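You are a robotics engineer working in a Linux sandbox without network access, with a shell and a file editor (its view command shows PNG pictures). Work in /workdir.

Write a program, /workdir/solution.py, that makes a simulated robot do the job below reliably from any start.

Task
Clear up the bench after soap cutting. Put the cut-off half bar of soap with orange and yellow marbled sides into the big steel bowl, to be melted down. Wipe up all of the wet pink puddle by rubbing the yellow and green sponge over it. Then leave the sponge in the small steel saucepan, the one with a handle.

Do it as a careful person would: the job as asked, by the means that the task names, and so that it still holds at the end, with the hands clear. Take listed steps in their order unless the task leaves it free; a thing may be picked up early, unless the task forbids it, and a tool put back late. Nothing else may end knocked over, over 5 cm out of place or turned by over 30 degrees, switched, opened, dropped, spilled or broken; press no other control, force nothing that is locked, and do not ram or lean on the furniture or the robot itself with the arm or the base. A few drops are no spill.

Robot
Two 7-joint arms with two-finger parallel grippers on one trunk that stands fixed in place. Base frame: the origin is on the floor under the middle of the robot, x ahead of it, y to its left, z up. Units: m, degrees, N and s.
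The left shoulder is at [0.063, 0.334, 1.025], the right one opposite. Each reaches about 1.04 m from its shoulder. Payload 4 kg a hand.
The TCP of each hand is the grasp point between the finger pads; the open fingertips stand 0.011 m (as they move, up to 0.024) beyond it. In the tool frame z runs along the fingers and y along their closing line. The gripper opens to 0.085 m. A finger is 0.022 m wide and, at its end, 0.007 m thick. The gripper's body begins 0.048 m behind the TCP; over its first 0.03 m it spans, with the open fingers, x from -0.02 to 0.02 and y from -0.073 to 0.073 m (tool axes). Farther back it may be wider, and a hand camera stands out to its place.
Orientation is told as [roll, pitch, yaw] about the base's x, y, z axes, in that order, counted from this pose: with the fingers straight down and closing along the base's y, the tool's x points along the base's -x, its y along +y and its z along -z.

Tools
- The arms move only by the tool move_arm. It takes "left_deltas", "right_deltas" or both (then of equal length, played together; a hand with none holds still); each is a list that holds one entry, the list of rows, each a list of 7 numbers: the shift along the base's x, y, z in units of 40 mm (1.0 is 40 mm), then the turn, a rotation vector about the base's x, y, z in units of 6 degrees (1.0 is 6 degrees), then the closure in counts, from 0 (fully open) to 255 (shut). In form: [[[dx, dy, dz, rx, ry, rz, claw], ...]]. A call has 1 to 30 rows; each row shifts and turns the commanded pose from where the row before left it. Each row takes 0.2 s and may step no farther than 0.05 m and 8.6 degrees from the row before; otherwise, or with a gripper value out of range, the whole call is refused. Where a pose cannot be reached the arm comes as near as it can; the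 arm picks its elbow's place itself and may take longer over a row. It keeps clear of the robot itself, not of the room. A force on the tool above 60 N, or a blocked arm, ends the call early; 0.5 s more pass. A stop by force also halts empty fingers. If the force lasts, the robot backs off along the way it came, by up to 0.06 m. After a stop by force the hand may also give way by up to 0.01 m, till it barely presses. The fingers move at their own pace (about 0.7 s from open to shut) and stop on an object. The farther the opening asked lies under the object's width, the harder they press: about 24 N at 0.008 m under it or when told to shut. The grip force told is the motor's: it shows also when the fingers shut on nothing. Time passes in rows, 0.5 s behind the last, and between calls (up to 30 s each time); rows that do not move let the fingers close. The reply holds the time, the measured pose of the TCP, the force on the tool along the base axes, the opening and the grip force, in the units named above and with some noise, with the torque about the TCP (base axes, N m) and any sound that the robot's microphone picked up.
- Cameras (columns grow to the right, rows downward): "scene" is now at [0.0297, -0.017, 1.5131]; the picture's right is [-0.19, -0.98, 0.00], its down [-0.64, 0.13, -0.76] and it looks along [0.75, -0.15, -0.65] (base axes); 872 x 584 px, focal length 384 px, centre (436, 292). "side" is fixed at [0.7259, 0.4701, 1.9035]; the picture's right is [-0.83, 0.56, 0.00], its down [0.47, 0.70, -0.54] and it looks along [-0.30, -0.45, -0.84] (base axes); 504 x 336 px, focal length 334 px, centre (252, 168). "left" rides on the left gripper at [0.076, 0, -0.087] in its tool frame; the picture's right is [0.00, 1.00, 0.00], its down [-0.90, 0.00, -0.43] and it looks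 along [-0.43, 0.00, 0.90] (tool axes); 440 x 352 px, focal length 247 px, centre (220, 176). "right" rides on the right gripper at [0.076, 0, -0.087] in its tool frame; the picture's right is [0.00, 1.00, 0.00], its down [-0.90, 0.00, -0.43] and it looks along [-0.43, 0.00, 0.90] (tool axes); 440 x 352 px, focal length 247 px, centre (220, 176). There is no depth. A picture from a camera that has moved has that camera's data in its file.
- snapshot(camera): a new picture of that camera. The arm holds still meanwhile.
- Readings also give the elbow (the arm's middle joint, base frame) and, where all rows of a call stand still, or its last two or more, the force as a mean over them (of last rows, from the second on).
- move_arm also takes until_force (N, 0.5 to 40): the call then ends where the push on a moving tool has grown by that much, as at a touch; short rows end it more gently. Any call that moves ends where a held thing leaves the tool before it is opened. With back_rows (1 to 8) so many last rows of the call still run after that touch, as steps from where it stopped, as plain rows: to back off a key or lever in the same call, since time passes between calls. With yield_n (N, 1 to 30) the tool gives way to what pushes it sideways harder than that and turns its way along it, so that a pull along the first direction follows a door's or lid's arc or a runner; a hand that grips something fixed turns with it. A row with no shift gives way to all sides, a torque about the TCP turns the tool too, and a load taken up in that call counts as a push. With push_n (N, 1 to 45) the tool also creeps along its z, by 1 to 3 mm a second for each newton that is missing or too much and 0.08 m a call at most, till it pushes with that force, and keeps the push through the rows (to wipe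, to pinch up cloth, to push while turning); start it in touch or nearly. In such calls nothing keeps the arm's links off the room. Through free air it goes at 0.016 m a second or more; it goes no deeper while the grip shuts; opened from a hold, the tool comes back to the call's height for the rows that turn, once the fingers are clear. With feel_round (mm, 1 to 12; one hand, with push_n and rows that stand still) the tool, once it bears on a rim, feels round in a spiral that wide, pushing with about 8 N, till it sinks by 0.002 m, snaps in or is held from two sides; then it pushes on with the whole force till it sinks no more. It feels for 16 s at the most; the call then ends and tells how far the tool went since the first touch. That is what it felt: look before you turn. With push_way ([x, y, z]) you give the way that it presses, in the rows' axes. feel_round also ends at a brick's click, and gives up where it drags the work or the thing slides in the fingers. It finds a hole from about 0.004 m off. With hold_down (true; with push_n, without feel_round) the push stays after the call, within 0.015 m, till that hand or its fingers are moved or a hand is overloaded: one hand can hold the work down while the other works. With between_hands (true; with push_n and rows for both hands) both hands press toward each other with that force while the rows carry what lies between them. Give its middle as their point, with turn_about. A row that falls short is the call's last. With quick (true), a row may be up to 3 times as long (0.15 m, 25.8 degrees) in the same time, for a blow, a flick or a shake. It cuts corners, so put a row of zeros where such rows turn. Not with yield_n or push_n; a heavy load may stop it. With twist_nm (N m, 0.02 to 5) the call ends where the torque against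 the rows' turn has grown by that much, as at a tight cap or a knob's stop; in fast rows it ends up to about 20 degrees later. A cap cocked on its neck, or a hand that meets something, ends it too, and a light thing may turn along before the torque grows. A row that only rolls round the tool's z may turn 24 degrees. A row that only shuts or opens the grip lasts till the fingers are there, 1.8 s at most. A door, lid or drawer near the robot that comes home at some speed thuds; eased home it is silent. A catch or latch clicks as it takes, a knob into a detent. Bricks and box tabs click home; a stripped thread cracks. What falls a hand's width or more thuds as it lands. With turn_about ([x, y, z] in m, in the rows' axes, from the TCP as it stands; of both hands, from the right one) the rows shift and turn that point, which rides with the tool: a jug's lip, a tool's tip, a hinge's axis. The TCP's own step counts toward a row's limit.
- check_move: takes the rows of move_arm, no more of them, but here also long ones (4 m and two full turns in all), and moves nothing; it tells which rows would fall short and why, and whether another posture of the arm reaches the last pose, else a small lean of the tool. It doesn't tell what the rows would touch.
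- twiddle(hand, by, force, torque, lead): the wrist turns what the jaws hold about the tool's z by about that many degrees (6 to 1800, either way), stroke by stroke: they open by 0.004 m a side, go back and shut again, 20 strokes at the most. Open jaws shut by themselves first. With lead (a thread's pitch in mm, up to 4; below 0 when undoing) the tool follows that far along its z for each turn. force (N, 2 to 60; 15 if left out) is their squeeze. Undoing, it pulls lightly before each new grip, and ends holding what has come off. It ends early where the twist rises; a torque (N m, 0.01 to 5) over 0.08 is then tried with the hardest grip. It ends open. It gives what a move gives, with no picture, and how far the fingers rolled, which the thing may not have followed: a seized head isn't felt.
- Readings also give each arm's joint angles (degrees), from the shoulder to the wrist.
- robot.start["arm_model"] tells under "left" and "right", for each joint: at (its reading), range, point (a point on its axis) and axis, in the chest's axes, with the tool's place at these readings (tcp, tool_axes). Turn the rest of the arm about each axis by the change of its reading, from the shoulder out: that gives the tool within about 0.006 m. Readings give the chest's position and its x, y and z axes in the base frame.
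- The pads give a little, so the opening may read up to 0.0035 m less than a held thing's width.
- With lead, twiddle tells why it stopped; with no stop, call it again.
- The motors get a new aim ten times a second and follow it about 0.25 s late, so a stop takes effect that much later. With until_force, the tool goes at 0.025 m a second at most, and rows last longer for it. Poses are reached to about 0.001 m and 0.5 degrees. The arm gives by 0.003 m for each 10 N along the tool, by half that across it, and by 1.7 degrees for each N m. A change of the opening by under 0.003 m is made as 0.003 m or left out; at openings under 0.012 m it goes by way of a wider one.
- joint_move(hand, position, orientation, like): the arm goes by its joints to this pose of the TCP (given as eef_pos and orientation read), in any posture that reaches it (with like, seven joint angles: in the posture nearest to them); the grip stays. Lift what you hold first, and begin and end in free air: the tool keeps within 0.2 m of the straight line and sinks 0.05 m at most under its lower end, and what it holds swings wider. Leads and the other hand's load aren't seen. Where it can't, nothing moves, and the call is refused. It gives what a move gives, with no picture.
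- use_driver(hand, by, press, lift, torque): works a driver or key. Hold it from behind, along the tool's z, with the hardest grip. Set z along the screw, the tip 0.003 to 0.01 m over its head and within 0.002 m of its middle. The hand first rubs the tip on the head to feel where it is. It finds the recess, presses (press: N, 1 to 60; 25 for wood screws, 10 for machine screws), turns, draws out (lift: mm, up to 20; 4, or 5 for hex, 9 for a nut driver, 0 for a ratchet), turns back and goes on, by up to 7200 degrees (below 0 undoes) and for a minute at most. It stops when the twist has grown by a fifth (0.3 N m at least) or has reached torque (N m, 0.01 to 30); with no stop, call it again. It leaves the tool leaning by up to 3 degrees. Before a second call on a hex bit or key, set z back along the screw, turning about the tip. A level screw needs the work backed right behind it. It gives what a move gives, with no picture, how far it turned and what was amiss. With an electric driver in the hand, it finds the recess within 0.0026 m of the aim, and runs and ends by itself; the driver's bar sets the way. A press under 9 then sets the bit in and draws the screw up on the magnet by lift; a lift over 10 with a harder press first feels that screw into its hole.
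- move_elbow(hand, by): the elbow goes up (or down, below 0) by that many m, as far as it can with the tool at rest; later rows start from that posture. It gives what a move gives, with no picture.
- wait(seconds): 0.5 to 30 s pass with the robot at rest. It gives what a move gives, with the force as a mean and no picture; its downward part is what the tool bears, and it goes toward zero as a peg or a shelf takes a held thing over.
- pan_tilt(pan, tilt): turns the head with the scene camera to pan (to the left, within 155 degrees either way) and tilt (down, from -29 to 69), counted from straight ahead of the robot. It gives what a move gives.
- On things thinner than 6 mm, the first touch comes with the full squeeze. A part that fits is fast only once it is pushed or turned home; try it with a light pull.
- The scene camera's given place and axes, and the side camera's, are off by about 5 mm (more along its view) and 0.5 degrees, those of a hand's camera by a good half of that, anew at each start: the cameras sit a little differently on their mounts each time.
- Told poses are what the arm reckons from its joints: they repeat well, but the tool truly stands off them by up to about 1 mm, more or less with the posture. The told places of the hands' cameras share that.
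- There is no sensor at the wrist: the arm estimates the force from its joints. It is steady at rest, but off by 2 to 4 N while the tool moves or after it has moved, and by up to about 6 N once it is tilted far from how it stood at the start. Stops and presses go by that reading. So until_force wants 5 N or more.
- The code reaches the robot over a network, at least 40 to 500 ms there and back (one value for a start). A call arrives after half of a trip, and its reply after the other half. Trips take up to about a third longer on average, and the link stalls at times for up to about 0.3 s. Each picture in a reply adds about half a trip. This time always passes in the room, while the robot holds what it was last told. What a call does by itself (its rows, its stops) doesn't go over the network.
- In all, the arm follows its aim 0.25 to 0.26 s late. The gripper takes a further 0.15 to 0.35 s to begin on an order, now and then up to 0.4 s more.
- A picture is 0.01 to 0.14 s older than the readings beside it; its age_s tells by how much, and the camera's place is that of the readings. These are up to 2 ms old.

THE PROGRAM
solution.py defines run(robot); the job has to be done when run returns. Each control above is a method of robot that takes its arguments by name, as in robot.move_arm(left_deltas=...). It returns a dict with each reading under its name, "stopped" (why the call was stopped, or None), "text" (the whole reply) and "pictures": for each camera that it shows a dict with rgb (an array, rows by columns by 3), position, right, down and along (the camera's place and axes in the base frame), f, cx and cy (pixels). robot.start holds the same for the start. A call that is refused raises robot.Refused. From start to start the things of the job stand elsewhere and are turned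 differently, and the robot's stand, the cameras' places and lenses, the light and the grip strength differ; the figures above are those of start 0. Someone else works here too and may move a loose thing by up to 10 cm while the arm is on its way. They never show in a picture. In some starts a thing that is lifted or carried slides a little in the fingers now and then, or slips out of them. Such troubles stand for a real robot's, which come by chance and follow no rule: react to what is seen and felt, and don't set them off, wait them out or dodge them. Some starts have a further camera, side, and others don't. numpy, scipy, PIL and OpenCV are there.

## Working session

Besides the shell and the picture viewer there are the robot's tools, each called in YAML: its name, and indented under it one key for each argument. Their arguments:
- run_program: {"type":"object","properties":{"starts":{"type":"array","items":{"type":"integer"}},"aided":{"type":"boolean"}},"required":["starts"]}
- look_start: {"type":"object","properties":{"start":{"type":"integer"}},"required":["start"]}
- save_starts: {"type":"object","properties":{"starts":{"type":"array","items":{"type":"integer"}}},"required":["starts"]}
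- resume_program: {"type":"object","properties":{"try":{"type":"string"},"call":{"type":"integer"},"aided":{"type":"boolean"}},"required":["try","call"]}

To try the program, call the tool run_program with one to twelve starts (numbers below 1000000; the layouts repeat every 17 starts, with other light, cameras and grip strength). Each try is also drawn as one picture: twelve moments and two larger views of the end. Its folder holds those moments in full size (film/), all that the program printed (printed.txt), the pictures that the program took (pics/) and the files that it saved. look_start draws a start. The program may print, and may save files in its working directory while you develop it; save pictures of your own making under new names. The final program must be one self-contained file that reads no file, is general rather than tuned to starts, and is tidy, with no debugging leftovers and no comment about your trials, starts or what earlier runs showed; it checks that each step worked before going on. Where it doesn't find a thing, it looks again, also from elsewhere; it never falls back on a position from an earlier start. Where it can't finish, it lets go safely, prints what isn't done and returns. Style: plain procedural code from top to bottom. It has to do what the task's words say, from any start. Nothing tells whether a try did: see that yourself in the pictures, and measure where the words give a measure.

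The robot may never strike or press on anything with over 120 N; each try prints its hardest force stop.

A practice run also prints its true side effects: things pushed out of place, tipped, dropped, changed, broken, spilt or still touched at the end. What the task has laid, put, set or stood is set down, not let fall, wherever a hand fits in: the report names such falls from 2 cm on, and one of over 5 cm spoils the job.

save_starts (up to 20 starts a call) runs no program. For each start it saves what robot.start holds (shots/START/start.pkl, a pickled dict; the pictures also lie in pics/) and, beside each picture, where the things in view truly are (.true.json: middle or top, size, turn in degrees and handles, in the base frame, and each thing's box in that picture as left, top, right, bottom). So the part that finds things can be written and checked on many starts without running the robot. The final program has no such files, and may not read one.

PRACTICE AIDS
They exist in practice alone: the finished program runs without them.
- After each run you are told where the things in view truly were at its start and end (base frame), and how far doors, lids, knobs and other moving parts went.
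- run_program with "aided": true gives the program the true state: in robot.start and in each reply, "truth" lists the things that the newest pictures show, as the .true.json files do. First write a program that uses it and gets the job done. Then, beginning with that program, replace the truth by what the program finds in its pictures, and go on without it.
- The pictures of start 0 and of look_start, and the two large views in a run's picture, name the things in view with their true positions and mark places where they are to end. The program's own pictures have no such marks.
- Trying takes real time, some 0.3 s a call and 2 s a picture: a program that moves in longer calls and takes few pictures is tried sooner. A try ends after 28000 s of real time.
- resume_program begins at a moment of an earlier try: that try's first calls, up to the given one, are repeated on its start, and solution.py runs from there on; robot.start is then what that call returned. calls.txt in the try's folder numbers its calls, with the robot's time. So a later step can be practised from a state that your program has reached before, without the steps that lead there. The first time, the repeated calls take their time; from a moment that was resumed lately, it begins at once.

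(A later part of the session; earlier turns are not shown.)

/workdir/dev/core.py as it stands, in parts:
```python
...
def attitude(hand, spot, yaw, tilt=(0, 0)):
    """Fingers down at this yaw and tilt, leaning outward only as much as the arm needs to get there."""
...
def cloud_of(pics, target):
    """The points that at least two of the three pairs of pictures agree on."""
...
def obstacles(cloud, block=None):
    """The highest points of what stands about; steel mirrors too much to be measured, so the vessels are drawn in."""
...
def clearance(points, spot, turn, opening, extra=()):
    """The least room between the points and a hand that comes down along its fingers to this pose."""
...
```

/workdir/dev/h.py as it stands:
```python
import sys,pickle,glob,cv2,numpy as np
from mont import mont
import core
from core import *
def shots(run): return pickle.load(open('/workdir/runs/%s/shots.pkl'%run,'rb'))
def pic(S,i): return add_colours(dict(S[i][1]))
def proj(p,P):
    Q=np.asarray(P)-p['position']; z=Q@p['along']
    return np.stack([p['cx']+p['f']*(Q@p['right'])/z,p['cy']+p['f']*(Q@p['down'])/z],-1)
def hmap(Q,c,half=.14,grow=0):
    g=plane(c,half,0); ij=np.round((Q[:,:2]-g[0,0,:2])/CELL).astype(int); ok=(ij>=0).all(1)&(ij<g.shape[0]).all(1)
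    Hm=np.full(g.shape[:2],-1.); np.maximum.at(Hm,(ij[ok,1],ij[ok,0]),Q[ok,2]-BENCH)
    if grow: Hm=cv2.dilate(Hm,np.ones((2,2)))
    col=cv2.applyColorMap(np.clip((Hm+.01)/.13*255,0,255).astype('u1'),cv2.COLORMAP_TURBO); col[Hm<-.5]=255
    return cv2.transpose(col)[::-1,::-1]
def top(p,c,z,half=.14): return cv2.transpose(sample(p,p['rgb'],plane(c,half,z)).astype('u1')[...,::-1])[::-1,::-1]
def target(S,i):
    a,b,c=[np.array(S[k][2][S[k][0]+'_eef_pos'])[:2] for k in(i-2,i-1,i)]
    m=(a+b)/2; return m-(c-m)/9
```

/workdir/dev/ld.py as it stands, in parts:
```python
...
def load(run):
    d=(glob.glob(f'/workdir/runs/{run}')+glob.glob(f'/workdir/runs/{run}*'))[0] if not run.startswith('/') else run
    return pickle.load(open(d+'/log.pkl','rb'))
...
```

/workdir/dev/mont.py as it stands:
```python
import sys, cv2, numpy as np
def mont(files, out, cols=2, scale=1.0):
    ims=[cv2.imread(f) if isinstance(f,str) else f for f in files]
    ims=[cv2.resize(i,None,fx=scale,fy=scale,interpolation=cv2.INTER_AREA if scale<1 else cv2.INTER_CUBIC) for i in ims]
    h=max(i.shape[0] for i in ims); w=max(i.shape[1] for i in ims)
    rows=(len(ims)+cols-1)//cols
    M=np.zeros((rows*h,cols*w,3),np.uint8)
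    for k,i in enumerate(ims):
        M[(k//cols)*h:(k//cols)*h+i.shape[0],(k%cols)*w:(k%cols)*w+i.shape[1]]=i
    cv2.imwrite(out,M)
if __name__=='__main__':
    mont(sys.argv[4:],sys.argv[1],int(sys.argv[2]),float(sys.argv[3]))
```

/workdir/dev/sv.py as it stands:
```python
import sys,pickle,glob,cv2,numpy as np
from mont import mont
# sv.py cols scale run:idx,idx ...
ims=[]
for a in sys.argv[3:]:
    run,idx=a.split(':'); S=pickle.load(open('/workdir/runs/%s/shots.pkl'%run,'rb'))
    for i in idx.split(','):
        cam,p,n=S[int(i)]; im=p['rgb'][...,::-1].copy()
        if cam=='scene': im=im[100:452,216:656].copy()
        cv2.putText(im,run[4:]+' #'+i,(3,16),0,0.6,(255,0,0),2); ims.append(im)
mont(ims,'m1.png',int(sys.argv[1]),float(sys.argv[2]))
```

run_program:
  starts: [0,2,4,6,9,10,13,16]

```text
start 0: the program ran to its end; ended at 282 s after 160 calls; force stops 0; side effects: none; picture: runs/017_start0/film.png
truly, at the start (base frame, m): marbled soap half bar middle [0.496, 0.359, 0.879], turned -90.0 degrees; steel mixing bowl middle [0.593, 0.007, 0.922], turned 178.0 degrees; sponge middle [0.534, -0.271, 0.876]; milk pan middle [0.536, -0.498, 0.909], turned -56.0 degrees; tar soap bar middle [0.54, 0.217, 0.9], turned -90.0 degrees; tar soap bar middle [0.536, 0.211, 0.873], turned -90.0 degrees; plain soap bar middle [0.579, 0.373, 0.929], turned -90.0 degrees; charcoal soap bar middle [0.63, 0.299, 0.893], turned -90.0 degrees
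truly, at the end (base frame, m): marbled soap half bar middle [0.589, 0.002, 0.883], turned -82.0 degrees; steel mixing bowl middle [0.593, 0.007, 0.922], turned 178.0 degrees; sponge middle [0.493, -0.439, 0.881]; milk pan middle [0.536, -0.498, 0.909], turned -56.0 degrees; clay soap bar middle [0.558, 0.514, 0.893], turned -90.0 degrees; plain soap bar middle [0.579, 0.373, 0.929], turned -90.0 degrees; clay soap bar middle [0.58, 0.514, 0.893], turned -90.0 degrees; plain soap bar middle [0.577, 0.39, 0.9], turned -90.0 degrees; rose soap bar middle [0.602, 0.515, 0.893], turned -90.0 degrees; rose soap bar middle [0.622, 0.514, 0.892], turned -90.0 degrees; plain soap bar middle [0.577, 0.391, 0.873], turned -90.0 degrees; rose soap bar middle [0.645, 0.514, 0.892], turned -90.0 degrees; sage soap bar middle [0.645, 0.41, 0.893], turned -90.0 degrees; rose soap bar middle [0.671, 0.515, 0.893], turned -90.0 degrees; sage soap bar middle [0.669, 0.409, 0.893], turned -90.0 degrees; oat soap bar middle [0.697, 0.515, 0.893], turned -90.0 degrees
truly, parts that move: press ram slides from 0 (shut) to 38 (open) mm: -0 at the start, -0 to -0 on the way, -0 at the end; press lever turns from 0 (shut) to 90 (open) degrees: -0 at the start, -0 to -0 on the way, -0 at the end; kitchen scale tare button slides from 0 (shut) to 2 (open) mm: -0 at the start, -0 to -0 on the way, -0 at the end
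drop soap [0.491 0.445 0.975] 78
drop sponge [ 0.655 -0.216  1.084] 221

start 2: the program ran to its end; ended at 220 s after 129 calls; force stops 0; side effects: none; picture: runs/017_start2/film.png
truly, at the start (base frame, m): marbled soap half bar middle [0.439, 0.398, 0.879], turned -113.0 degrees; steel mixing bowl middle [0.57, 0.09, 0.922], turned -90.0 degrees; sponge middle [0.439, -0.109, 0.876]; milk pan middle [0.475, -0.349, 0.909], turned -109.0 degrees; tar soap bar middle [0.49, 0.267, 0.9], turned -90.0 degrees; tar soap bar middle [0.486, 0.261, 0.873], turned -90.0 degrees; plain soap bar middle [0.529, 0.423, 0.929], turned -90.0 degrees; charcoal soap bar middle [0.58, 0.349, 0.893], turned -90.0 degrees; plum soap bar middle [0.615, 0.351, 0.894], turned -90.0 degrees; plain soap bar middle [0.527, 0.44, 0.9], turned -90.0 degrees
truly, at the end (base frame, m): marbled soap half bar middle [0.567, 0.085, 0.875], turned 85.0 degrees; steel mixing bowl middle [0.57, 0.09, 0.922], turned -90.0 degrees; sponge middle [0.501, -0.284, 0.881]; milk pan middle [0.475, -0.349, 0.909], turned -109.0 degrees; plain soap bar middle [0.529, 0.423, 0.929], turned -90.0 degrees; plain soap bar middle [0.527, 0.44, 0.9], turned -90.0 degrees; clay soap bar middle [0.508, 0.564, 0.893], turned -90.0 degrees; clay soap bar middle [0.53, 0.564, 0.893], turned -90.0 degrees; rose soap bar middle [0.552, 0.565, 0.893], turned -90.0 degrees; plain soap bar middle [0.527, 0.441, 0.873], turned -90.0 degrees; rose soap bar middle [0.572, 0.564, 0.892], turned -90.0 degrees; sage soap bar middle [0.595, 0.46, 0.893], turned -90.0 degrees; rose soap bar middle [0.595, 0.564, 0.892], turned -90.0 degrees; sage soap bar middle [0.619, 0.459, 0.893], turned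 -90.0 degrees; rose soap bar middle [0.621, 0.565, 0.893], turned -90.0 degrees; charcoal soap bar middle [0.58, 0.349, 0.893], turned -90.0 degrees
truly, parts that move: press ram slides from 0 (shut) to 38 (open) mm: -0 at the start, -0 to -0 on the way, -0 at the end; press lever turns from 0 (shut) to 90 (open) degrees: -0 at the start, -0 to -0 on the way, -0 at the end; kitchen scale tare button slides from 0 (shut) to 2 (open) mm: -0 at the start, -0 to -0 on the way, -0 at the end
drop soap [0.466 0.339 1.066] 38
drop sponge [ 0.628 -0.143  0.9  ] 180

start 4: the program ran to its end; ended at 237 s after 164 calls; force stops 0; side effects: none; picture: runs/017_start4/film.png
truly, at the start (base frame, m): marbled soap half bar middle [0.445, 0.459, 0.879], turned -90.0 degrees; steel mixing bowl middle [0.57, 0.14, 0.922], turned -90.0 degrees; sponge middle [0.443, -0.147, 0.876]; milk pan middle [0.497, -0.623, 0.909], turned -66.0 degrees; tar soap bar middle [0.49, 0.317, 0.9], turned -90.0 degrees; tar soap bar middle [0.486, 0.311, 0.873], turned -90.0 degrees
truly, at the end (base frame, m): marbled soap half bar middle [0.565, 0.135, 0.875], turned 90.0 degrees; steel mixing bowl middle [0.57, 0.14, 0.922], turned -90.0 degrees; sponge middle [0.463, -0.556, 0.881]; milk pan middle [0.497, -0.623, 0.909], turned -66.0 degrees; plain soap bar middle [0.53, 0.477, 0.929], turned -92.0 degrees; plain soap bar middle [0.527, 0.491, 0.9], turned -90.0 degrees; clay soap bar middle [0.508, 0.614, 0.893], turned -90.0 degrees; plain soap bar middle [0.527, 0.492, 0.873], turned -90.0 degrees; clay soap bar middle [0.53, 0.614, 0.893], turned -90.0 degrees; rose soap bar middle [0.552, 0.615, 0.893], turned -90.0 degrees; tar soap bar middle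 [0.49, 0.317, 0.9], turned -90.0 degrees; sage soap bar middle [0.595, 0.51, 0.893], turned -90.0 degrees; charcoal soap bar middle [0.579, 0.399, 0.893], turned -90.0 degrees; rose soap bar middle [0.572, 0.614, 0.892], turned -90.0 degrees; sage soap bar middle [0.619, 0.509, 0.893], turned -90.0 degrees; rose soap bar middle [0.595, 0.614, 0.892], turned -90.0 degrees
truly, parts that move: press ram slides from 0 (shut) to 38 (open) mm: -0 at the start, -0 to -0 on the way, -0 at the end; press lever turns from 0 (shut) to 90 (open) degrees: -0 at the start, -0 to -0 on the way, -0 at the end; kitchen scale tare button slides from 0 (shut) to 2 (open) mm: -0 at the start, -0 to -0 on the way, -0 at the end
drop soap [0.486 0.332 1.072] 33
drop sponge [ 0.58  -0.093  0.897] 201

start 6: the program ran to its end; ended at 272 s after 143 calls; force stops 0; side effects: honey soap on the floor; picture: runs/017_start6/film.png
truly, at the start (base frame, m): marbled soap half bar middle [0.496, 0.409, 0.879], turned -90.0 degrees; steel mixing bowl middle [0.62, 0.09, 0.922], turned -90.0 degrees; sponge middle [0.536, -0.179, 0.876]; milk pan middle [0.558, -0.536, 0.909], turned -17.0 degrees; tar soap bar middle [0.54, 0.267, 0.9], turned -90.0 degrees; tar soap bar middle [0.536, 0.261, 0.873], turned -90.0 degrees
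truly, at the end (base frame, m): marbled soap half bar middle [0.254, 0.209, 0.011], turned -11.0 degrees; steel mixing bowl middle [0.62, 0.09, 0.922], turned -90.0 degrees; sponge middle [0.483, -0.505, 0.881]; milk pan middle [0.558, -0.536, 0.909], turned -17.0 degrees; plain soap bar middle [0.579, 0.423, 0.929], turned -90.0 degrees; clay soap bar middle [0.558, 0.564, 0.893], turned -90.0 degrees; plain soap bar middle [0.577, 0.44, 0.9], turned -90.0 degrees; clay soap bar middle [0.58, 0.564, 0.893], turned -90.0 degrees; rose soap bar middle [0.602, 0.565, 0.893], turned -90.0 degrees; plain soap bar middle [0.577, 0.441, 0.873], turned -90.0 degrees; rose soap bar middle [0.622, 0.564, 0.892], turned -90.0 degrees; sage soap bar middle [0.645, 0.46, 0.893], turned -90.0 degrees; rose soap bar middle [0.645, 0.564, 0.892], turned -90.0 degrees; tar soap bar middle [0.54, 0.267, 0.9], turned -90.0 degrees; sage soap bar middle [0.669, 0.459, 0.893], turned -90.0 degrees; charcoal soap bar middle [0.63, 0.349, 0.893], turned -90.0 degrees
truly, parts that move: kitchen scale tare button slides from 0 (shut) to 2 (open) mm: -0 at the start, -0 to -0 on the way, -0 at the end; press lever turns from 0 (shut) to 90 (open) degrees: -0 at the start, -0 to -0 on the way, -0 at the end; press ram slides from 0 (shut) to 38 (open) mm: -0 at the start, -0 to -0 on the way, -0 at the end
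drop soap [0.563 0.211 1.077] 44
Not done: the soap is not in the bowl.
drop sponge [ 0.647 -0.131  1.06 ] 166

start 9: the program ran to its end; ended at 319 s after 217 calls; force stops 0; side effects: none; picture: runs/017_start9/film.png
truly, at the start (base frame, m): marbled soap half bar middle [0.496, 0.459, 0.879], turned -90.0 degrees; steel mixing bowl middle [0.62, 0.14, 0.922], turned -90.0 degrees; sponge middle [0.634, -0.244, 0.876]; milk pan middle [0.529, -0.533, 0.909], turned -119.0 degrees; tar soap bar middle [0.54, 0.317, 0.9], turned -90.0 degrees; tar soap bar middle [0.536, 0.311, 0.873], turned -90.0 degrees
truly, at the end (base frame, m): marbled soap half bar middle [0.616, 0.138, 0.883], turned -70.0 degrees; steel mixing bowl middle [0.62, 0.14, 0.922], turned -90.0 degrees; sponge middle [0.566, -0.475, 0.881]; milk pan middle [0.529, -0.533, 0.909], turned -119.0 degrees; plain soap bar middle [0.579, 0.473, 0.929], turned -90.0 degrees; plain soap bar middle [0.577, 0.49, 0.9], turned -90.0 degrees; clay soap bar middle [0.558, 0.614, 0.893], turned -90.0 degrees; plain soap bar middle [0.577, 0.491, 0.873], turned -90.0 degrees; clay soap bar middle [0.58, 0.614, 0.893], turned -90.0 degrees; tar soap bar middle [0.54, 0.317, 0.9], turned -90.0 degrees; rose soap bar middle [0.602, 0.615, 0.893], turned -90.0 degrees; sage soap bar middle [0.645, 0.51, 0.893], turned -90.0 degrees; rose soap bar middle [0.622, 0.614, 0.892], turned -90.0 degrees; charcoal soap bar middle [0.63, 0.399, 0.893], turned -90.0 degrees; tar soap bar middle [0.536, 0.311, 0.873], turned -90.0 degrees; sage soap bar middle [0.669, 0.509, 0.893], turned -90.0 degrees
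truly, parts that move: press ram slides from 0 (shut) to 38 (open) mm: -0 at the start, -0 to -0 on the way, -0 at the end; press lever turns from 0 (shut) to 90 (open) degrees: -0 at the start, -0 to -0 on the way, -0 at the end; kitchen scale tare button slides from 0 (shut) to 2 (open) mm: -0 at the start, -0 to -0 on the way, -0 at the end
drop soap [0.483 0.426 1.018] 86
drop sponge [ 0.664 -0.154  1.06 ] 211

start 10: the program ran to its end; ended at 221 s after 147 calls; force stops 0; side effects: none; picture: runs/017_start10/film.png
truly, at the start (base frame, m): marbled soap half bar middle [0.469, 0.408, 0.879], turned 88.0 degrees; steel mixing bowl middle [0.62, 0.09, 0.922], turned -90.0 degrees; sponge middle [0.492, -0.204, 0.876]; milk pan middle [0.544, -0.521, 0.909], turned -129.0 degrees; tar soap bar middle [0.54, 0.267, 0.9], turned -90.0 degrees; tar soap bar middle [0.536, 0.261, 0.873], turned -90.0 degrees
truly, at the end (base frame, m): marbled soap half bar middle [0.613, 0.088, 0.883], turned 106.0 degrees; steel mixing bowl middle [0.62, 0.09, 0.922], turned -90.0 degrees; sponge middle [0.591, -0.47, 0.881]; milk pan middle [0.544, -0.521, 0.909], turned -129.0 degrees; plain soap bar middle [0.579, 0.423, 0.929], turned -90.0 degrees; clay soap bar middle [0.558, 0.564, 0.893], turned -90.0 degrees; plain soap bar middle [0.577, 0.44, 0.9], turned -90.0 degrees; clay soap bar middle [0.58, 0.564, 0.893], turned -90.0 degrees; rose soap bar middle [0.602, 0.565, 0.893], turned -90.0 degrees; plain soap bar middle [0.577, 0.441, 0.873], turned -90.0 degrees; rose soap bar middle [0.622, 0.564, 0.892], turned -90.0 degrees; sage soap bar middle [0.645, 0.46, 0.893], turned -90.0 degrees; rose soap bar middle [0.645, 0.564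, 0.892], turned -90.0 degrees; tar soap bar middle [0.54, 0.267, 0.9], turned -90.0 degrees; sage soap bar middle [0.669, 0.459, 0.893], turned -90.0 degrees; charcoal soap bar middle [0.63, 0.349, 0.893], turned -90.0 degrees
truly, parts that move: press ram slides from 0 (shut) to 38 (open) mm: -0 at the start, -0 to -0 on the way, -0 at the end; press lever turns from 0 (shut) to 90 (open) degrees: -0 at the start, -0 to -0 on the way, -0 at the end; kitchen scale tare button slides from 0 (shut) to 2 (open) mm: -0 at the start, -0 to -0 on the way, -0 at the end; pink pigment pump slides from 0 (shut) to 13 (open) mm: -0 at the start, -0 to -0 on the way, -0 at the end
drop soap [0.493 0.346 1.065] 38
drop sponge [ 0.49  -0.2    0.989] 130

start 13: the program ran to its end; ended at 247 s after 139 calls; force stops 0; side effects: none; picture: runs/017_start13/film.png
truly, at the start (base frame, m): marbled soap half bar middle [0.451, 0.447, 0.879], turned -88.0 degrees; steel mixing bowl middle [0.527, 0.06, 0.922], turned -84.0 degrees; sponge middle [0.455, -0.181, 0.876]; milk pan middle [0.532, -0.476, 0.909], turned -10.0 degrees; tar soap bar middle [0.49, 0.267, 0.9], turned -90.0 degrees; tar soap bar middle [0.486, 0.261, 0.873], turned -90.0 degrees; charcoal soap bar middle [0.58, 0.349, 0.893], turned -90.0 degrees; plain soap bar middle [0.529, 0.423, 0.929], turned -90.0 degrees
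truly, at the end (base frame, m): marbled soap half bar middle [0.52, 0.058, 0.883], turned -83.0 degrees; steel mixing bowl middle [0.527, 0.06, 0.922], turned -84.0 degrees; sponge middle [0.457, -0.465, 0.881]; milk pan middle [0.532, -0.476, 0.909], turned -10.0 degrees; plain soap bar middle [0.529, 0.423, 0.929], turned -90.0 degrees; plain soap bar middle [0.527, 0.44, 0.9], turned -90.0 degrees; clay soap bar middle [0.508, 0.564, 0.893], turned -90.0 degrees; clay soap bar middle [0.53, 0.564, 0.893], turned -90.0 degrees; rose soap bar middle [0.552, 0.565, 0.893], turned -90.0 degrees; plain soap bar middle [0.527, 0.441, 0.873], turned -90.0 degrees; rose soap bar middle [0.572, 0.564, 0.892], turned -90.0 degrees; sage soap bar middle [0.595, 0.46, 0.893], turned -90.0 degrees; rose soap bar middle [0.595, 0.564, 0.892], turned -90.0 degrees; sage soap bar middle [0.619, 0.459, 0.893], turned -90.0 degrees; rose soap bar middle [0.621, 0.565, 0.893], turned -90.0 degrees; charcoal soap bar middle [0.58, 0.349, 0.893], turned -90.0 degrees
truly, parts that move: press ram slides from 0 (shut) to 38 (open) mm: -0 at the start, -0 to -0 on the way, -0 at the end; press lever turns from 0 (shut) to 90 (open) degrees: -0 at the start, -0 to -0 on the way, -0 at the end; kitchen scale tare button slides from 0 (shut) to 2 (open) mm: -0 at the start, -0 to -0 on the way, -0 at the end
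drop soap [0.449 0.371 1.065] 40
drop sponge [ 0.618 -0.116  0.941] 176

start 16: the program ran to its end; ended at 818 s after 465 calls; force stops 0; side effects: none; picture: runs/017_start16/film.png
truly, at the start (base frame, m): marbled soap half bar middle [0.496, 0.459, 0.879], turned -90.0 degrees; steel mixing bowl middle [0.62, 0.14, 0.922], turned -90.0 degrees; sponge middle [0.535, -0.113, 0.876]; milk pan middle [0.546, -0.483, 0.909], turned 29.0 degrees; tar soap bar middle [0.54, 0.317, 0.9], turned -90.0 degrees; tar soap bar middle [0.536, 0.311, 0.873], turned -90.0 degrees
truly, at the end (base frame, m): marbled soap half bar middle [0.622, 0.137, 0.883], turned -71.0 degrees; steel mixing bowl middle [0.62, 0.14, 0.922], turned -90.0 degrees; sponge middle [0.547, -0.097, 0.876]; milk pan middle [0.546, -0.483, 0.909], turned 29.0 degrees; plain soap bar middle [0.58, 0.472, 0.929], turned -91.0 degrees; plain soap bar middle [0.577, 0.49, 0.9], turned -90.0 degrees; clay soap bar middle [0.558, 0.614, 0.893], turned -90.0 degrees; plain soap bar middle [0.577, 0.491, 0.873], turned -90.0 degrees; clay soap bar middle [0.58, 0.614, 0.893], turned -90.0 degrees; tar soap bar middle [0.541, 0.318, 0.9], turned -89.0 degrees; rose soap bar middle [0.602, 0.615, 0.893], turned -90.0 degrees; sage soap bar middle [0.645, 0.51, 0.893], turned -90.0 degrees; charcoal soap bar middle [0.63, 0.399, 0.893], turned -90.0 degrees; rose soap bar middle [0.622, 0.614, 0.892], turned -90.0 degrees; tar soap bar middle [0.536, 0.311, 0.873], turned -90.0 degrees; sage soap bar middle [0.669, 0.509, 0.893], turned -90.0 degrees
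truly, parts that move: press ram slides from 0 (shut) to 38 (open) mm: -0 at the start, -0 to -0 on the way, -0 at the end; press lever turns from 0 (shut) to 90 (open) degrees: -0 at the start, -0 to -0 on the way, -0 at the end; kitchen scale tare button slides from 0 (shut) to 2 (open) mm: -0 at the start, -0 to -0 on the way, -0 at the end
drop soap [0.554 0.324 1.075] 188
drop sponge [ 0.554 -0.109  1.06 ] 298
Not done: the sponge is not in the saucepan.
```

```bash
cd /workdir && python3 dev/ev.py '017_*'
```

```text
017_start0 G#5(r4 o9 l[-6 0]) MOVED#7(0.068) NOPICK G#13(r22 o0 l[0 0]) SLIP#15@0.974 NOPICK G#18(r7 o0 l[-6 0]) h2 t903 put IN G#32(r18 o0 l[0 0]) t900 t901 SLIP#35@1.083 dry h-23 G#40(r32 o0 l[0 0]) h-4 t907 put IN
017_start2 G#5(r5 o0 l[0 0]) SLIP#7@1.066 NOPUT G#10(r13 o-9 l[0 0]) h0 t923 h0 t893 put IN G#25(r7 o0 l[0 0]) t902 t900 SLIP#28@0.902 dry h-6 h-7 t911 put IN
017_start4 G#5(r4 o0 l[-6 0]) SLIP#7@1.072 NOPUT G#10(r17 o0 l[0 0]) SLIP#12@1.030 NOPICK G#21(r5 o-18 l[6 0]) MOVED#23(0.605) NOPICK G#26(r6 o0 l[6 0]) h2 t898 put IN G#38(r24 o0 l[0 0]) t901 t901 SLIP#41@0.900 dry h-6 h-6 t909 put IN
017_start6 G#5(r3 o9 l[0 0]) SLIP#7@1.077 NOPUT NOBLOCK#10 G#27(r25 o0 l[0 0]) SLIP#30@1.060 G#33(r12 o0 l[0 0]) t899 t900 dry h-6 h-7 t906 put IN
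017_start9 G#5(r3 o0 l[0 0]) t918 NOPICK G#9(r5 o0 l[-6 0]) DRAG#13:[-0.010 -0.017] t921 NOPICK G#16(r6 o18 l[0 0]) SLIP#18@1.018 NOPICK G#21(r6 o0 l[-6 0]) h-1 t903 put IN G#35(r-3 o12 l[0 0]) DRAG#39:[0.019 0.005] t912 NOPICK G#42(r46 o0 l[0 0]) SLIP#45@1.061 G#48(r47 o0 l[0 0]) MOVED#50(0.865) NOPICK G#53(r71 o0 l[0 0]) t900 t901 dry h-7 h-7 t904 put IN
017_start10 G#5(r7 o0 l[0 0]) SLIP#7@1.065 NOPUT G#10(r6 o0 l[0 0]) h-7 t911 put IN G#27(r9 o0 l[0 0]) SLIP#29@0.990 NOPICK G#32(r51 o0 l[0 0]) t901 t902 dry h-10 h-9 t906 put IN
017_start13 G#5(r5 o18 l[-6 0]) SLIP#7@1.065 NOPUT G#10(r7 o9 l[0 0]) h9 t905 put IN G#24(r16 o0 l[0 0]) t902 t901 SLIP#27@0.941 dry h-10 G#32(r19 o0 l[0 0]) h-3 t906 put IN
017_start16 G#5(r3 o9 l[0 0]) MOVED#6(0.605) NOPICK G#12(r4 o0 l[0 0]) t917 NOPICK G#16(r4 o-18 l[0 0]) DRAG#20:[-0.019 0.005] t921 NOPICK G#23(r4 o0 l[0 0]) DRAG#27:[-0.020 0.000] t921 NOPICK G#30(r5 o0 l[0 0]) SLIP#32@1.075 NOPUT G#35(r18 o0 l[0 0]) h3 t898 put IN G#49(r30 o0 l[0 0]) SLIP#52@1.060 G#55(r10 o0 l[0 0]) t902 t901 dry h-8 [right hand out of reach, approached as far as the arm can: r] [right hand out of reach, approached as far as the arm can: r] [right hand out of reach, approached as far as the arm can: r] [right hand out of reach, approached as far as the arm can: r] NOPUT t901 G#71(r11 o0 l[0 0]) [right hand out of reach, approached as far as the arm can: r] [right hand out of reach, approached as far as the arm can: r] [right hand out of reach, approached as far as the arm can: r] [right hand out of reach, approached as far as the arm can: r] NOPUT t901 G#84(r12 o0 l[0 0]) [right hand out of reach, approached as far as the arm can: r] [right hand out of reach, approached as far as the arm can: r] [right hand out of reach, approached as far as the arm can: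 r] [right hand out of reach, approached as far as the arm can: r] NOPUT t901 G#97(r5 o-9 l[0 0]) [right hand out of reach, approached as far as the arm can: r] [right hand out of reach, approached as far as the arm can: r] [right hand out of reach, approached as far as the arm can: r] [right hand out of reach, approached as far as the arm can: r] NOPUT t901 G#110(r14 o0 l[0 0]) [right hand out of reach, approached as far as the arm can: r] [right hand out of reach, approached as far as the arm can: r] [right hand out of reach, approached as far as the arm can: r] [right hand out of reach, approached as far as the arm can: r] NOPUT t900 G#123(r14 o0 l[0 0]) [right hand out of reach, approached as far as the arm can: r] [right hand out of reach, approached as far as the arm can: r] [right hand out of reach, approached as far as the arm can: r] [right hand out of reach, approached as far as the arm can: r] NOPUT t901 G#136(r14 o0 l[0 0]) [right hand out of reach, approached as far as the arm can: r] [right hand out of reach, approached as far as the arm can: r] [right hand out of reach, approached as far as the arm can: r] [right hand out of reach, approached as far as the arm can: r] NOPUT t900
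```

```bash
cd /workdir/dev && grep -E "note_vessels|peaks|reach" ../runs/017_start16/out.txt | grep -E " #(0|1|2|4[0-9]|5[0-9]|6[0-9]) " | cut -c1-250 | head -60
```

```text
   8.2 #0 peaks[] -> [[0.672 [0.609 0.135]]]
   8.2 #0 peaks[] -> [[0.874 [0.459 -0.499]] [0.638 [0.693 0.385]] [0.624 [0.779 0.523]] [0.604 [0.557 0.479]] [0.600 [0.669 -0.801]]]
   8.2 #0 note_vessels[] -> [bowl saucepan]
  11.4 #1 peaks[] -> [[0.634 [0.597 0.135]]]
  11.4 #1 peaks[] -> [[0.650 [0.797 -0.025]] [0.648 [0.677 0.383]] [0.641 [0.753 0.697]] [0.639 [0.675 0.827]]]
  11.4 #1 note_vessels[] -> [bowl]
  13.9 #2 peaks[] -> [[0.888 [0.494 0.458]] [0.455 [0.542 0.632]] [0.397 [0.724 0.752]] [0.286 [0.858 0.360]]]
 240.7 #41 peaks[] -> [[0.560 [0.610 0.134]]]
 264.4 #46 peaks[] -> [[0.820 [0.518 -0.108]]]
 294.8 #52 peaks[] -> [[0.671 [0.605 0.137]]]
 294.8 #52 peaks[] -> [[0.869 [0.457 -0.499]] [0.647 [0.671 0.379]] [0.644 [0.685 0.829]] [0.631 [0.791 -0.321]] [0.628 [0.767 0.705]]]
 294.8 #52 note_vessels[] -> [bowl saucepan]
 330.1 #58 peaks[] -> [[0.669 [0.605 0.137]]]
 330.1 #58 peaks[] -> [[0.648 [0.671 0.379]] [0.639 [0.685 0.829]] [0.627 [0.457 -0.499]] [0.626 [0.767 0.705]]]
 330.1 #58 note_vessels[] -> [bowl saucepan]
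 374.7 #60 peaks[] -> [[0.668 [0.605 0.137]]]
 374.7 #60 peaks[] -> [[0.650 [0.671 0.379]] [0.636 [0.685 0.829]] [0.627 [0.767 0.705]] [0.614 [0.633 0.121]] [0.611 [0.801 -0.029]]]
 374.7 #60 note_vessels[] -> [bowl]
 380.5 #60 move[[0.718 0.791 1.090] -48.327] -> True at [0.680 0.319 1.100] [ 45.  11. -55.] F[-2. -0. -1.] w0.040 f5 right hand out of reach, approached as far as the arm can: row 15 (row 15: joint 4 at its end (1 is at the shoulder); short by 0.033
 380.5 #61 peaks[] -> []
 383.4 #62 peaks[] -> [[0.568 [0.595 0.131]]]
 383.4 #62 peaks[] -> [[0.644 [0.641 0.143]] [0.637 [0.745 0.691]] [0.623 [0.673 0.381]]]
 383.4 #62 note_vessels[] -> [bowl]
 385.9 #62 move[[0.718 0.791 1.090] -48.327] -> True at [0.679 0.320 1.100] [ 45.  12. -55.] F[-2.  1. -0.] w0.040 f6 right hand out of reach, approached as far as the arm can: row 1 (row 1: joint 4 at its end (1 is at the shoulder); short by 0.032 m
 385.9 #63 peaks[] -> []
 388.1 #64 peaks[] -> [[0.540 [0.595 0.131]]]
 388.1 #64 peaks[] -> [[0.648 [0.641 0.147]] [0.635 [0.745 0.691]] [0.622 [0.675 0.381]]]
 388.1 #64 note_vessels[] -> [bowl]
 390.5 #64 move[[0.718 0.791 1.090] -48.327] -> True at [0.678 0.323 1.099] [ 45.  12. -55.] F[-1.  0. -0.] w0.040 f5 right hand out of reach, approached as far as the arm can: row 1 (row 1: joint 4 at its end (1 is at the shoulder); short by 0.032 m
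 390.5 #65 peaks[] -> []
 392.6 #66 peaks[] -> [[0.527 [0.595 0.131]]]
 392.6 #66 peaks[] -> [[0.640 [0.641 0.145]] [0.638 [0.745 0.691]] [0.619 [0.675 0.381]]]
 392.6 #66 note_vessels[] -> [bowl]
 395.0 #66 move[[0.718 0.791 1.090] -48.327] -> True at [0.678 0.325 1.099] [ 45.  12. -55.] F[-2.  0. -0.] w0.040 f6 right hand out of reach, approached as far as the arm can: row 1 (row 1: joint 4 at its end (1 is at the shoulder); short by 0.031 m
 395.0 #67 peaks[] -> []
 397.2 #68 peaks[] -> [[0.520 [0.595 0.131]]]
 397.2 #68 peaks[] -> [[0.643 [0.641 0.147]] [0.633 [0.745 0.691]] [0.622 [0.657 0.371]]]
 397.2 #68 note_vessels[] -> [bowl]
```

```bash
cd /workdir/dev && grep -E " #([5-9]|1[0-8]) " ../runs/017_start9/out.txt | grep -v "1.080\]\|peaks\|scan" | cut -c1-210 | head -60;  python3 sv.py 4 0.75 017_start9:5,6,7,9,16,17 017_start16:12,13,14,16,23,30
```

```text
  18.1 #5 blocks_in[] -> [{centre=[0.498 0.459] yaw=71 length=0.088 width=0.023 top=0.895}]
  18.1 #5 measure[[0.506 0.466]] -> {centre=[0.498 0.459] yaw=71 length=0.092 width=0.023 top=0.899}
  18.1 #5 lies_in[] -> False
  18.1 #5 plan_grasp[] -> {room=0.003 spot=[0.498 0.459 0.901] yaw=71 tilt=[0 0] opening=0.039 offset=0.000}
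  19.8 #5 move[[0.498 0.459 1.060] 71] -> True at [0.498 0.459 1.060] [-0.  0. 71.] F[ 0. -1. -1.] w0.085 f0 
  21.5 #5 grip[0.039] -> None at [0.498 0.459 1.060] [-0.  0. 71.] F[-0. -1. -1.] w0.040 f0 
  22.9 #5 move[[0.498 0.459 0.976] 71 [0 0]] -> True at [0.498 0.459 0.977] [-0. -0. 71.] F[-0. -0. -0.] w0.040 f0 
  22.9 #6 match_top[] -> [0.856 [0.496 0.453] 71]
  22.9 #6 still_there[] -> True
  26.6 #6 move[[0.498 0.459 0.901] 71 [0 0]] -> False at [0.499 0.460 0.918] [ 0. -0. 71.] F[0. 0. 1.] w0.040 f0 stopped in row 8 (left hand): the force on the tool changed by as much
  27.9 #6 move[[0.498 0.459 0.976] 71 [0 0]] -> True at [0.497 0.459 0.976] [ 0.  0. 71.] F[ 1. -0. -2.] w0.040 f0 
  27.9 #6 pick[] -> None
  29.3 #6 move[[0.497 0.459 1.060]] -> True at [0.498 0.459 1.059] [ 0.  0. 71.] F[ 0.  0. -1.] w0.040 f0 
  31.1 #6 grip[0.085] -> None at [0.498 0.459 1.060] [ 0.  0. 71.] F[ 0.  0. -1.] w0.085 f0 
  35.0 #9 blocks_in[] -> [{centre=[0.498 0.459] yaw=70 length=0.088 width=0.023 top=0.896}]
  35.0 #9 measure[[0.498 0.459]] -> {centre=[0.498 0.459] yaw=70 length=0.092 width=0.023 top=0.899}
  35.0 #9 lies_in[] -> False
  35.0 #9 plan_grasp[] -> {room=0.005 spot=[0.497 0.459 0.901] yaw=70 tilt=[-6 0] opening=0.039 offset=0.000}
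  36.5 #9 grip[0.085] -> None at [0.502 0.509 1.081] [ 0. -0. 87.] F[-1. -0. -1.] w0.085 f0 
  50.7 #12 move[[0.400 0.500 1.200] 90] -> True at [0.400 0.499 1.201] [ 0.  0. 90.] F[-0. -1. -2.] w0.085 f0 
  52.0 #13 note_vessels[] -> [bowl]
  52.0 #13 plan_slide[] -> [-0.010 -0.017]
  54.9 #13 move[[0.498 0.459 1.060] 46.370] -> True at [0.498 0.459 1.060] [ 0.  0. 46.] F[ 0. -1. -0.] w0.085 f0 
  56.7 #13 grip[0] -> None at [0.498 0.459 1.060] [ 0.  0. 46.] F[ 0. -1. -0.] w0.000 f22 
  58.0 #13 move[[0.498 0.459 0.993] 46.370 [0 0]] -> True at [0.499 0.459 0.993] [-0. -0. 46.] F[0. 0. 0.] w0.000 f23 
  61.9 #13 move[[0.498 0.459 0.911] 46.370 [0 0]] -> False at [0.499 0.459 0.921] [ 0.  0. 46.] F[ 1. -1. -0.] w0.000 f23 stopped in row 14 (left hand): the force on the tool changed by as muc
  63.7 #13 play[] -> True at [0.490 0.443 0.921] [-0. -0. 46.] F[2. 3. 5.] w0.000 f18 
  65.1 #13 move[[0.490 0.443 0.992] 46.370 [0 0]] -> True at [0.488 0.442 0.988] [-0.  0. 46.] F[ 0. -1. -1.] w0.000 f23 
  65.1 #13 slide_clear[] -> None
  65.1 #13 pick[] -> None
  66.5 #13 move[[0.488 0.442 1.060]] -> True at [0.488 0.442 1.060] [ 0.  0. 46.] F[ 0.  0. -1.] w0.000 f22 
  68.3 #13 grip[0.085] -> None at [0.488 0.442 1.059] [ 0.  0. 46.] F[ 0.  0. -1.] w0.085 f0 
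  72.7 #16 blocks_in[] -> [{centre=[0.489 0.443] yaw=70 length=0.087 width=0.021 top=0.896}]
  72.7 #16 measure[[0.488 0.441]] -> {centre=[0.489 0.443] yaw=70 length=0.092 width=0.021 top=0.899}
  72.7 #16 lies_in[] -> False
  72.7 #16 plan_grasp[] -> {room=0.006 spot=[0.483 0.426 0.901] yaw=70 tilt=[0 0] opening=0.037 offset=0.018}
  74.5 #16 move[[0.483 0.426 1.060] 70] -> True at [0.483 0.426 1.060] [ 0. -0. 70.] F[ 1.  0. -2.] w0.085 f0 
  75.9 #16 grip[0.037] -> None at [0.483 0.426 1.060] [ 0. -0. 70.] F[ 1. -1. -2.] w0.036 f0 
  77.3 #16 move[[0.483 0.426 0.976] 70 [0 0]] -> True at [0.483 0.426 0.976] [-0.  0. 70.] F[ 1.  0. -2.] w0.036 f0 
  77.3 #17 match_top[] -> [0.905 [0.487 0.437] 70]
  77.3 #17 still_there[] -> True
  81.2 #17 move[[0.483 0.426 0.901] 70 [0 0]] -> True at [0.483 0.427 0.900] [-0.  0. 70.] F[-0. -1. -1.] w0.036 f0 
  81.2 #18 match_top[] -> [0.757 [0.487 0.437] 70]
  81.2 #18 still_there[] -> True
  82.7 #18 grip[0.000] -> None at [0.482 0.426 0.901] [ 0. -0. 70.] F[-0. -1. -0.] w0.022 f28 
  84.5 #18 move[[0.483 0.426 0.976] 70 [0 0]] -> True at [0.483 0.426 0.976] [ 0.  0. 70.] F[-1. -1. -2.] w0.022 f28 
  88.2 #18 move[[0.483 0.426 1.060]] -> False at [0.483 0.426 1.018] [ 0. -0. 70.] F[ 0. -0. -2.] w0.000 f21 stopped: forced, the held thing left the tool
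  88.2 #18 pick[] -> None
  89.2 #18 move[[0.483 0.426 1.060]] -> True at [0.483 0.426 1.060] [-0.  0. 70.] F[ 1.  1. -2.] w0.000 f21 
  90.9 #18 grip[0.085] -> None at [0.483 0.426 1.060] [-0.  0. 70.] F[ 1.  0. -2.] w0.085 f0 
```

View /workdir/dev/m1.png

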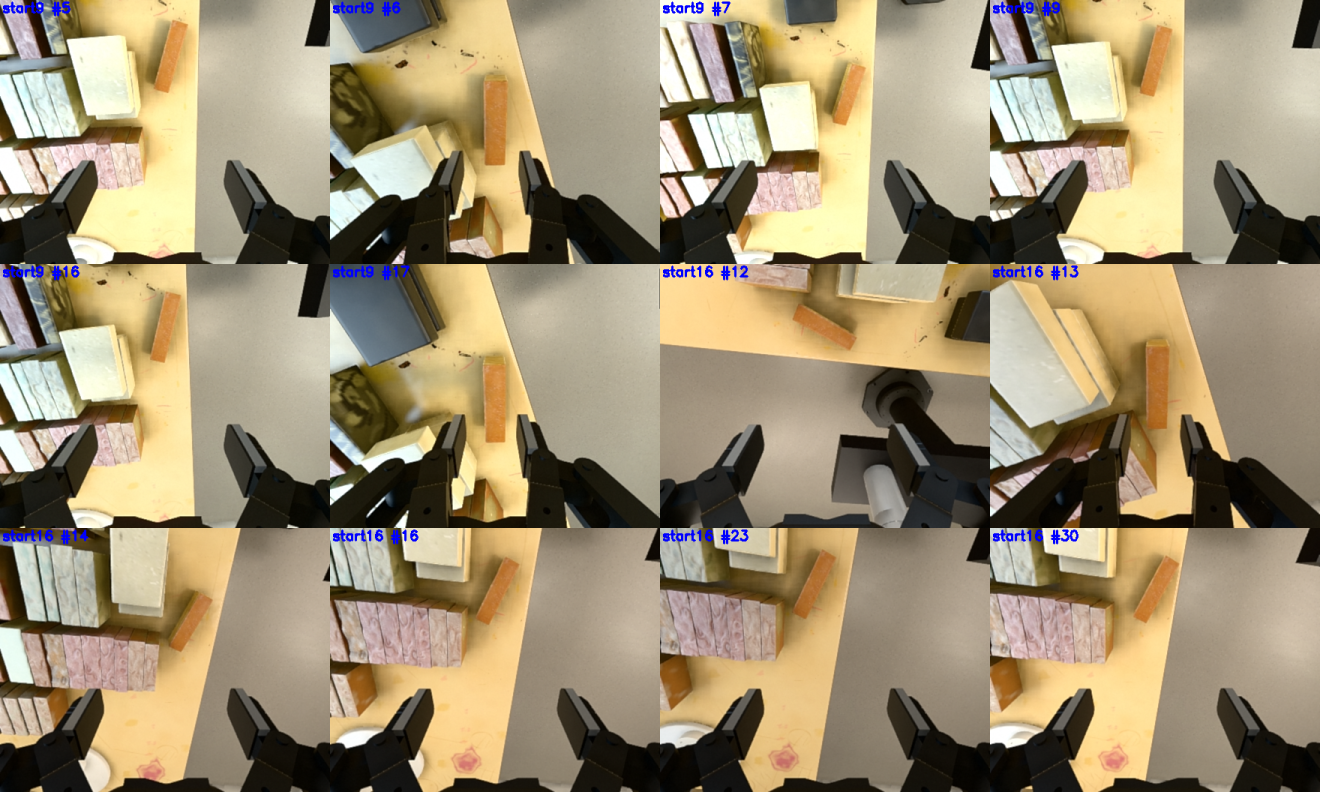

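```bash
cd /workdir/dev && cat > ves.py <<'E'
from h import *
import json
from multiprocessing import Pool
def truth(s):
    T={}
    for f in glob.glob('/workdir/shots/%d/pics/*.true.json'%(s%17)):
        j=json.load(open(f)); j=j if isinstance(j,list) else j.get('things',j)
        for t in j: T.setdefault(t['name'],[]).append(t)
    return T
if __name__=='__main__':
    T=truth(9); print(T['milk pan'][0]); print(T['plain soap bar'][:4])
E
python3 ves.py; grep -E " #(1[2-9]|2[0-9]|30) " ../runs/017_start16/out.txt | grep -E "measure|plan_|play|0\.9[0-3].\]" | cut -c1-200; nproc
```

```text
{'name': 'milk pan', 'centre': [0.529, -0.533, 0.909], 'size': [0.288, 0.145, 0.098], 'yaw': -119.0, 'tilt': 0, 'foot_top_z': [0.86, 0.958], 'handles': [[0.49, -0.609, 0.936]], 'box': [172, 212, 251, 256]}
  50.1 #12 measure[[0.497 0.459]] -> {centre=[0.507 0.544] yaw=68 length=0.092 width=0.021 top=0.899}
  50.1 #12 plan_grasp[] -> {room=0.004 spot=[0.507 0.544 0.901] yaw=68 tilt=[0 0] opening=0.037 offset=0.000}
  63.2 #13 move[[0.507 0.544 0.901] 68 [0 0]] -> False at [0.507 0.545 0.917] [ 0.  0. 68.] F[-2.  2. -0.] w0.037 f0 stopped in row 8 (left hand): the force on the tool changed by as much
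  74.8 #16 measure[[0.507 0.544]] -> {centre=[0.506 0.545] yaw=68 length=0.092 width=0.023 top=0.899}
  74.8 #16 plan_grasp[] -> {room=0.004 spot=[0.513 0.562 0.899] yaw=68 tilt=[0 0] opening=0.039 offset=-0.018}
  95.6 #20 plan_slide[] -> [-0.019 0.005]
 107.7 #20 move[[0.506 0.545 0.910] 55.758 [0 0]] -> False at [0.507 0.545 0.921] [-0.  0. 56.] F[-0.  2.  0.] w0.000 f23 stopped in row 14 (left hand): the force on the tool changed by as muc
 109.9 #20 play[] -> True at [0.488 0.552 0.923] [-0. -0. 56.] F[2. 2. 7.] w0.000 f23 
 121.8 #23 measure[[0.487 0.550]] -> {centre=[0.505 0.546] yaw=69 length=0.092 width=0.021 top=0.899}
 121.8 #23 plan_grasp[] -> {room=0.004 spot=[0.505 0.546 0.901] yaw=69 tilt=[0 0] opening=0.037 offset=0.000}
 142.5 #27 plan_slide[] -> [-0.020 0.000]
 154.3 #27 move[[0.505 0.546 0.911] 55.847 [0 0]] -> False at [0.505 0.546 0.921] [ 0.  0. 56.] F[-2.  2.  1.] w0.000 f24 stopped in row 14 (left hand): the force on the tool changed by as muc
 156.5 #27 play[] -> True at [0.487 0.546 0.921] [-0. -0. 56.] F[1. 2. 4.] w0.000 f21 
 168.2 #30 measure[[0.485 0.546]] -> {centre=[0.487 0.546] yaw=67 length=0.092 width=0.022 top=0.899}
 168.2 #30 plan_grasp[] -> {room=0.005 spot=[0.487 0.546 0.901] yaw=67 tilt=[0 0] opening=0.038 offset=0.000}
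2Traceback (most recent call last):
  File "/workdir/dev/ves.py", line 11, in <module>
    T=truth(9); print(T['milk pan'][0]); print(T['plain soap bar'][:4])
                                               ~^^^^^^^^^^^^^^^^^^
KeyError: 'plain soap bar'
```

```bash
cd /workdir/dev && python3 - <<'E'
from ves import *
for s in (0,1,2,13):
    T=truth(s)
    for k in T:
        if 'plain' in k: print(s,[ (t['centre'],t['size'],t['yaw']) for t in T[k]][:3])
E
```

```text
0 [([0.579, 0.373, 0.929], [0.09, 0.06, 0.027], -90.0), ([0.579, 0.373, 0.929], [0.09, 0.06, 0.027], -90.0), ([0.579, 0.373, 0.929], [0.09, 0.06, 0.027], -90.0)]
1 [([0.529, 0.423, 0.929], [0.09, 0.06, 0.027], -90.0), ([0.527, 0.44, 0.9], [0.089, 0.06, 0.03], -90.0), ([0.529, 0.423, 0.929], [0.09, 0.06, 0.027], -90.0)]
2 [([0.529, 0.423, 0.929], [0.09, 0.06, 0.027], -90.0), ([0.527, 0.44, 0.9], [0.089, 0.06, 0.03], -90.0), ([0.529, 0.423, 0.929], [0.09, 0.06, 0.027], -90.0)]
13 [([0.529, 0.423, 0.929], [0.09, 0.06, 0.027], -90.0), ([0.529, 0.423, 0.929], [0.09, 0.06, 0.027], -90.0), ([0.529, 0.423, 0.929], [0.09, 0.06, 0.027], -90.0)]
```

```bash
cd /workdir/dev && cat > ct.py <<'E'
from h import *
def show(run,scans,spot,yaw,tilt,opening):
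    S=shots(run); spot=np.array(spot); ims=[]
    turn=attitude('left',spot,yaw,tilt)
    for i in scans:
        P=[pic(S,k) for k in (i-2,i-1,i)]; c=cloud_of(P,target(S,i)); o=obstacles(c,dict(centre=spot[:2],yaw=yaw,length=.092,width=.022,top=.9))
        q=turn.inv().apply(o-spot); m=(np.abs(q[:,0])<.022)&(np.abs(q[:,1])<.075)&(q[:,2]>0.0)
        out=[]
        for lo in (-.022,-.016,-.008,0,.008,.016):
            k=m&(q[:,0]>=lo)&(q[:,0]<lo+(.006 if lo in(-.022,.016) else .008))&(q[:,2]>.016)
            out.append('%d:%s'%(lo*1e3,'-' if not k.any() else '%d/%d'%(1e3*np.abs(q[k,1]).min(),1e3*np.percentile(q[k,2],90))))
        print(run,i,'gap',opening*500,'room %.1f'%(1e3*clearance(o,spot,turn,opening)),' '.join(out))
show('017_start9',[5,9,12],[0.499,0.460,0.918],71,(0,0),0.039)
show('017_start16',[12,16,19,23],[0.507,0.545,0.917],68,(0,0),0.037)
show('016_start28',[12],[0.455,0.533,0.901],56,(-6,0),0.034)
show('016_start29',[5],[0.546,0.459,0.901],71,(-6,0),0.037)
E
python3 ct.py
```

```text
017_start9 5 gap 19.5 room 3.1 -22:- -16:68/21 -8:68/22 0:60/22 8:57/22 16:48/22
017_start9 9 gap 19.5 room 1.2 -22:- -16:61/23 -8:59/24 0:55/23 8:51/23 16:50/22
017_start9 12 gap 19.5 room -0.6 -22:58/23 -16:57/23 -8:50/24 0:51/25 8:47/24 16:42/23
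017_start16 12 gap 18.5 room 6.7 -22:57/21 -16:56/21 -8:65/21 0:- 8:- 16:-
017_start16 16 gap 18.5 room 3.8 -22:60/19 -16:54/20 -8:50/20 0:67/18 8:- 16:-
017_start16 19 gap 18.5 room 5.9 -22:57/20 -16:55/20 -8:62/17 0:- 8:- 16:-
017_start16 23 gap 18.5 room 3.7 -22:54/21 -16:53/21 -8:54/20 0:62/19 8:- 16:-
016_start28 12 gap 17.0 room 3.0 -22:65/32 -16:55/33 -8:56/33 0:52/33 8:50/33 16:62/34
016_start29 5 gap 18.5 room 3.4 -22:- -16:63/33 -8:61/36 0:54/37 8:53/38 16:56/38
```

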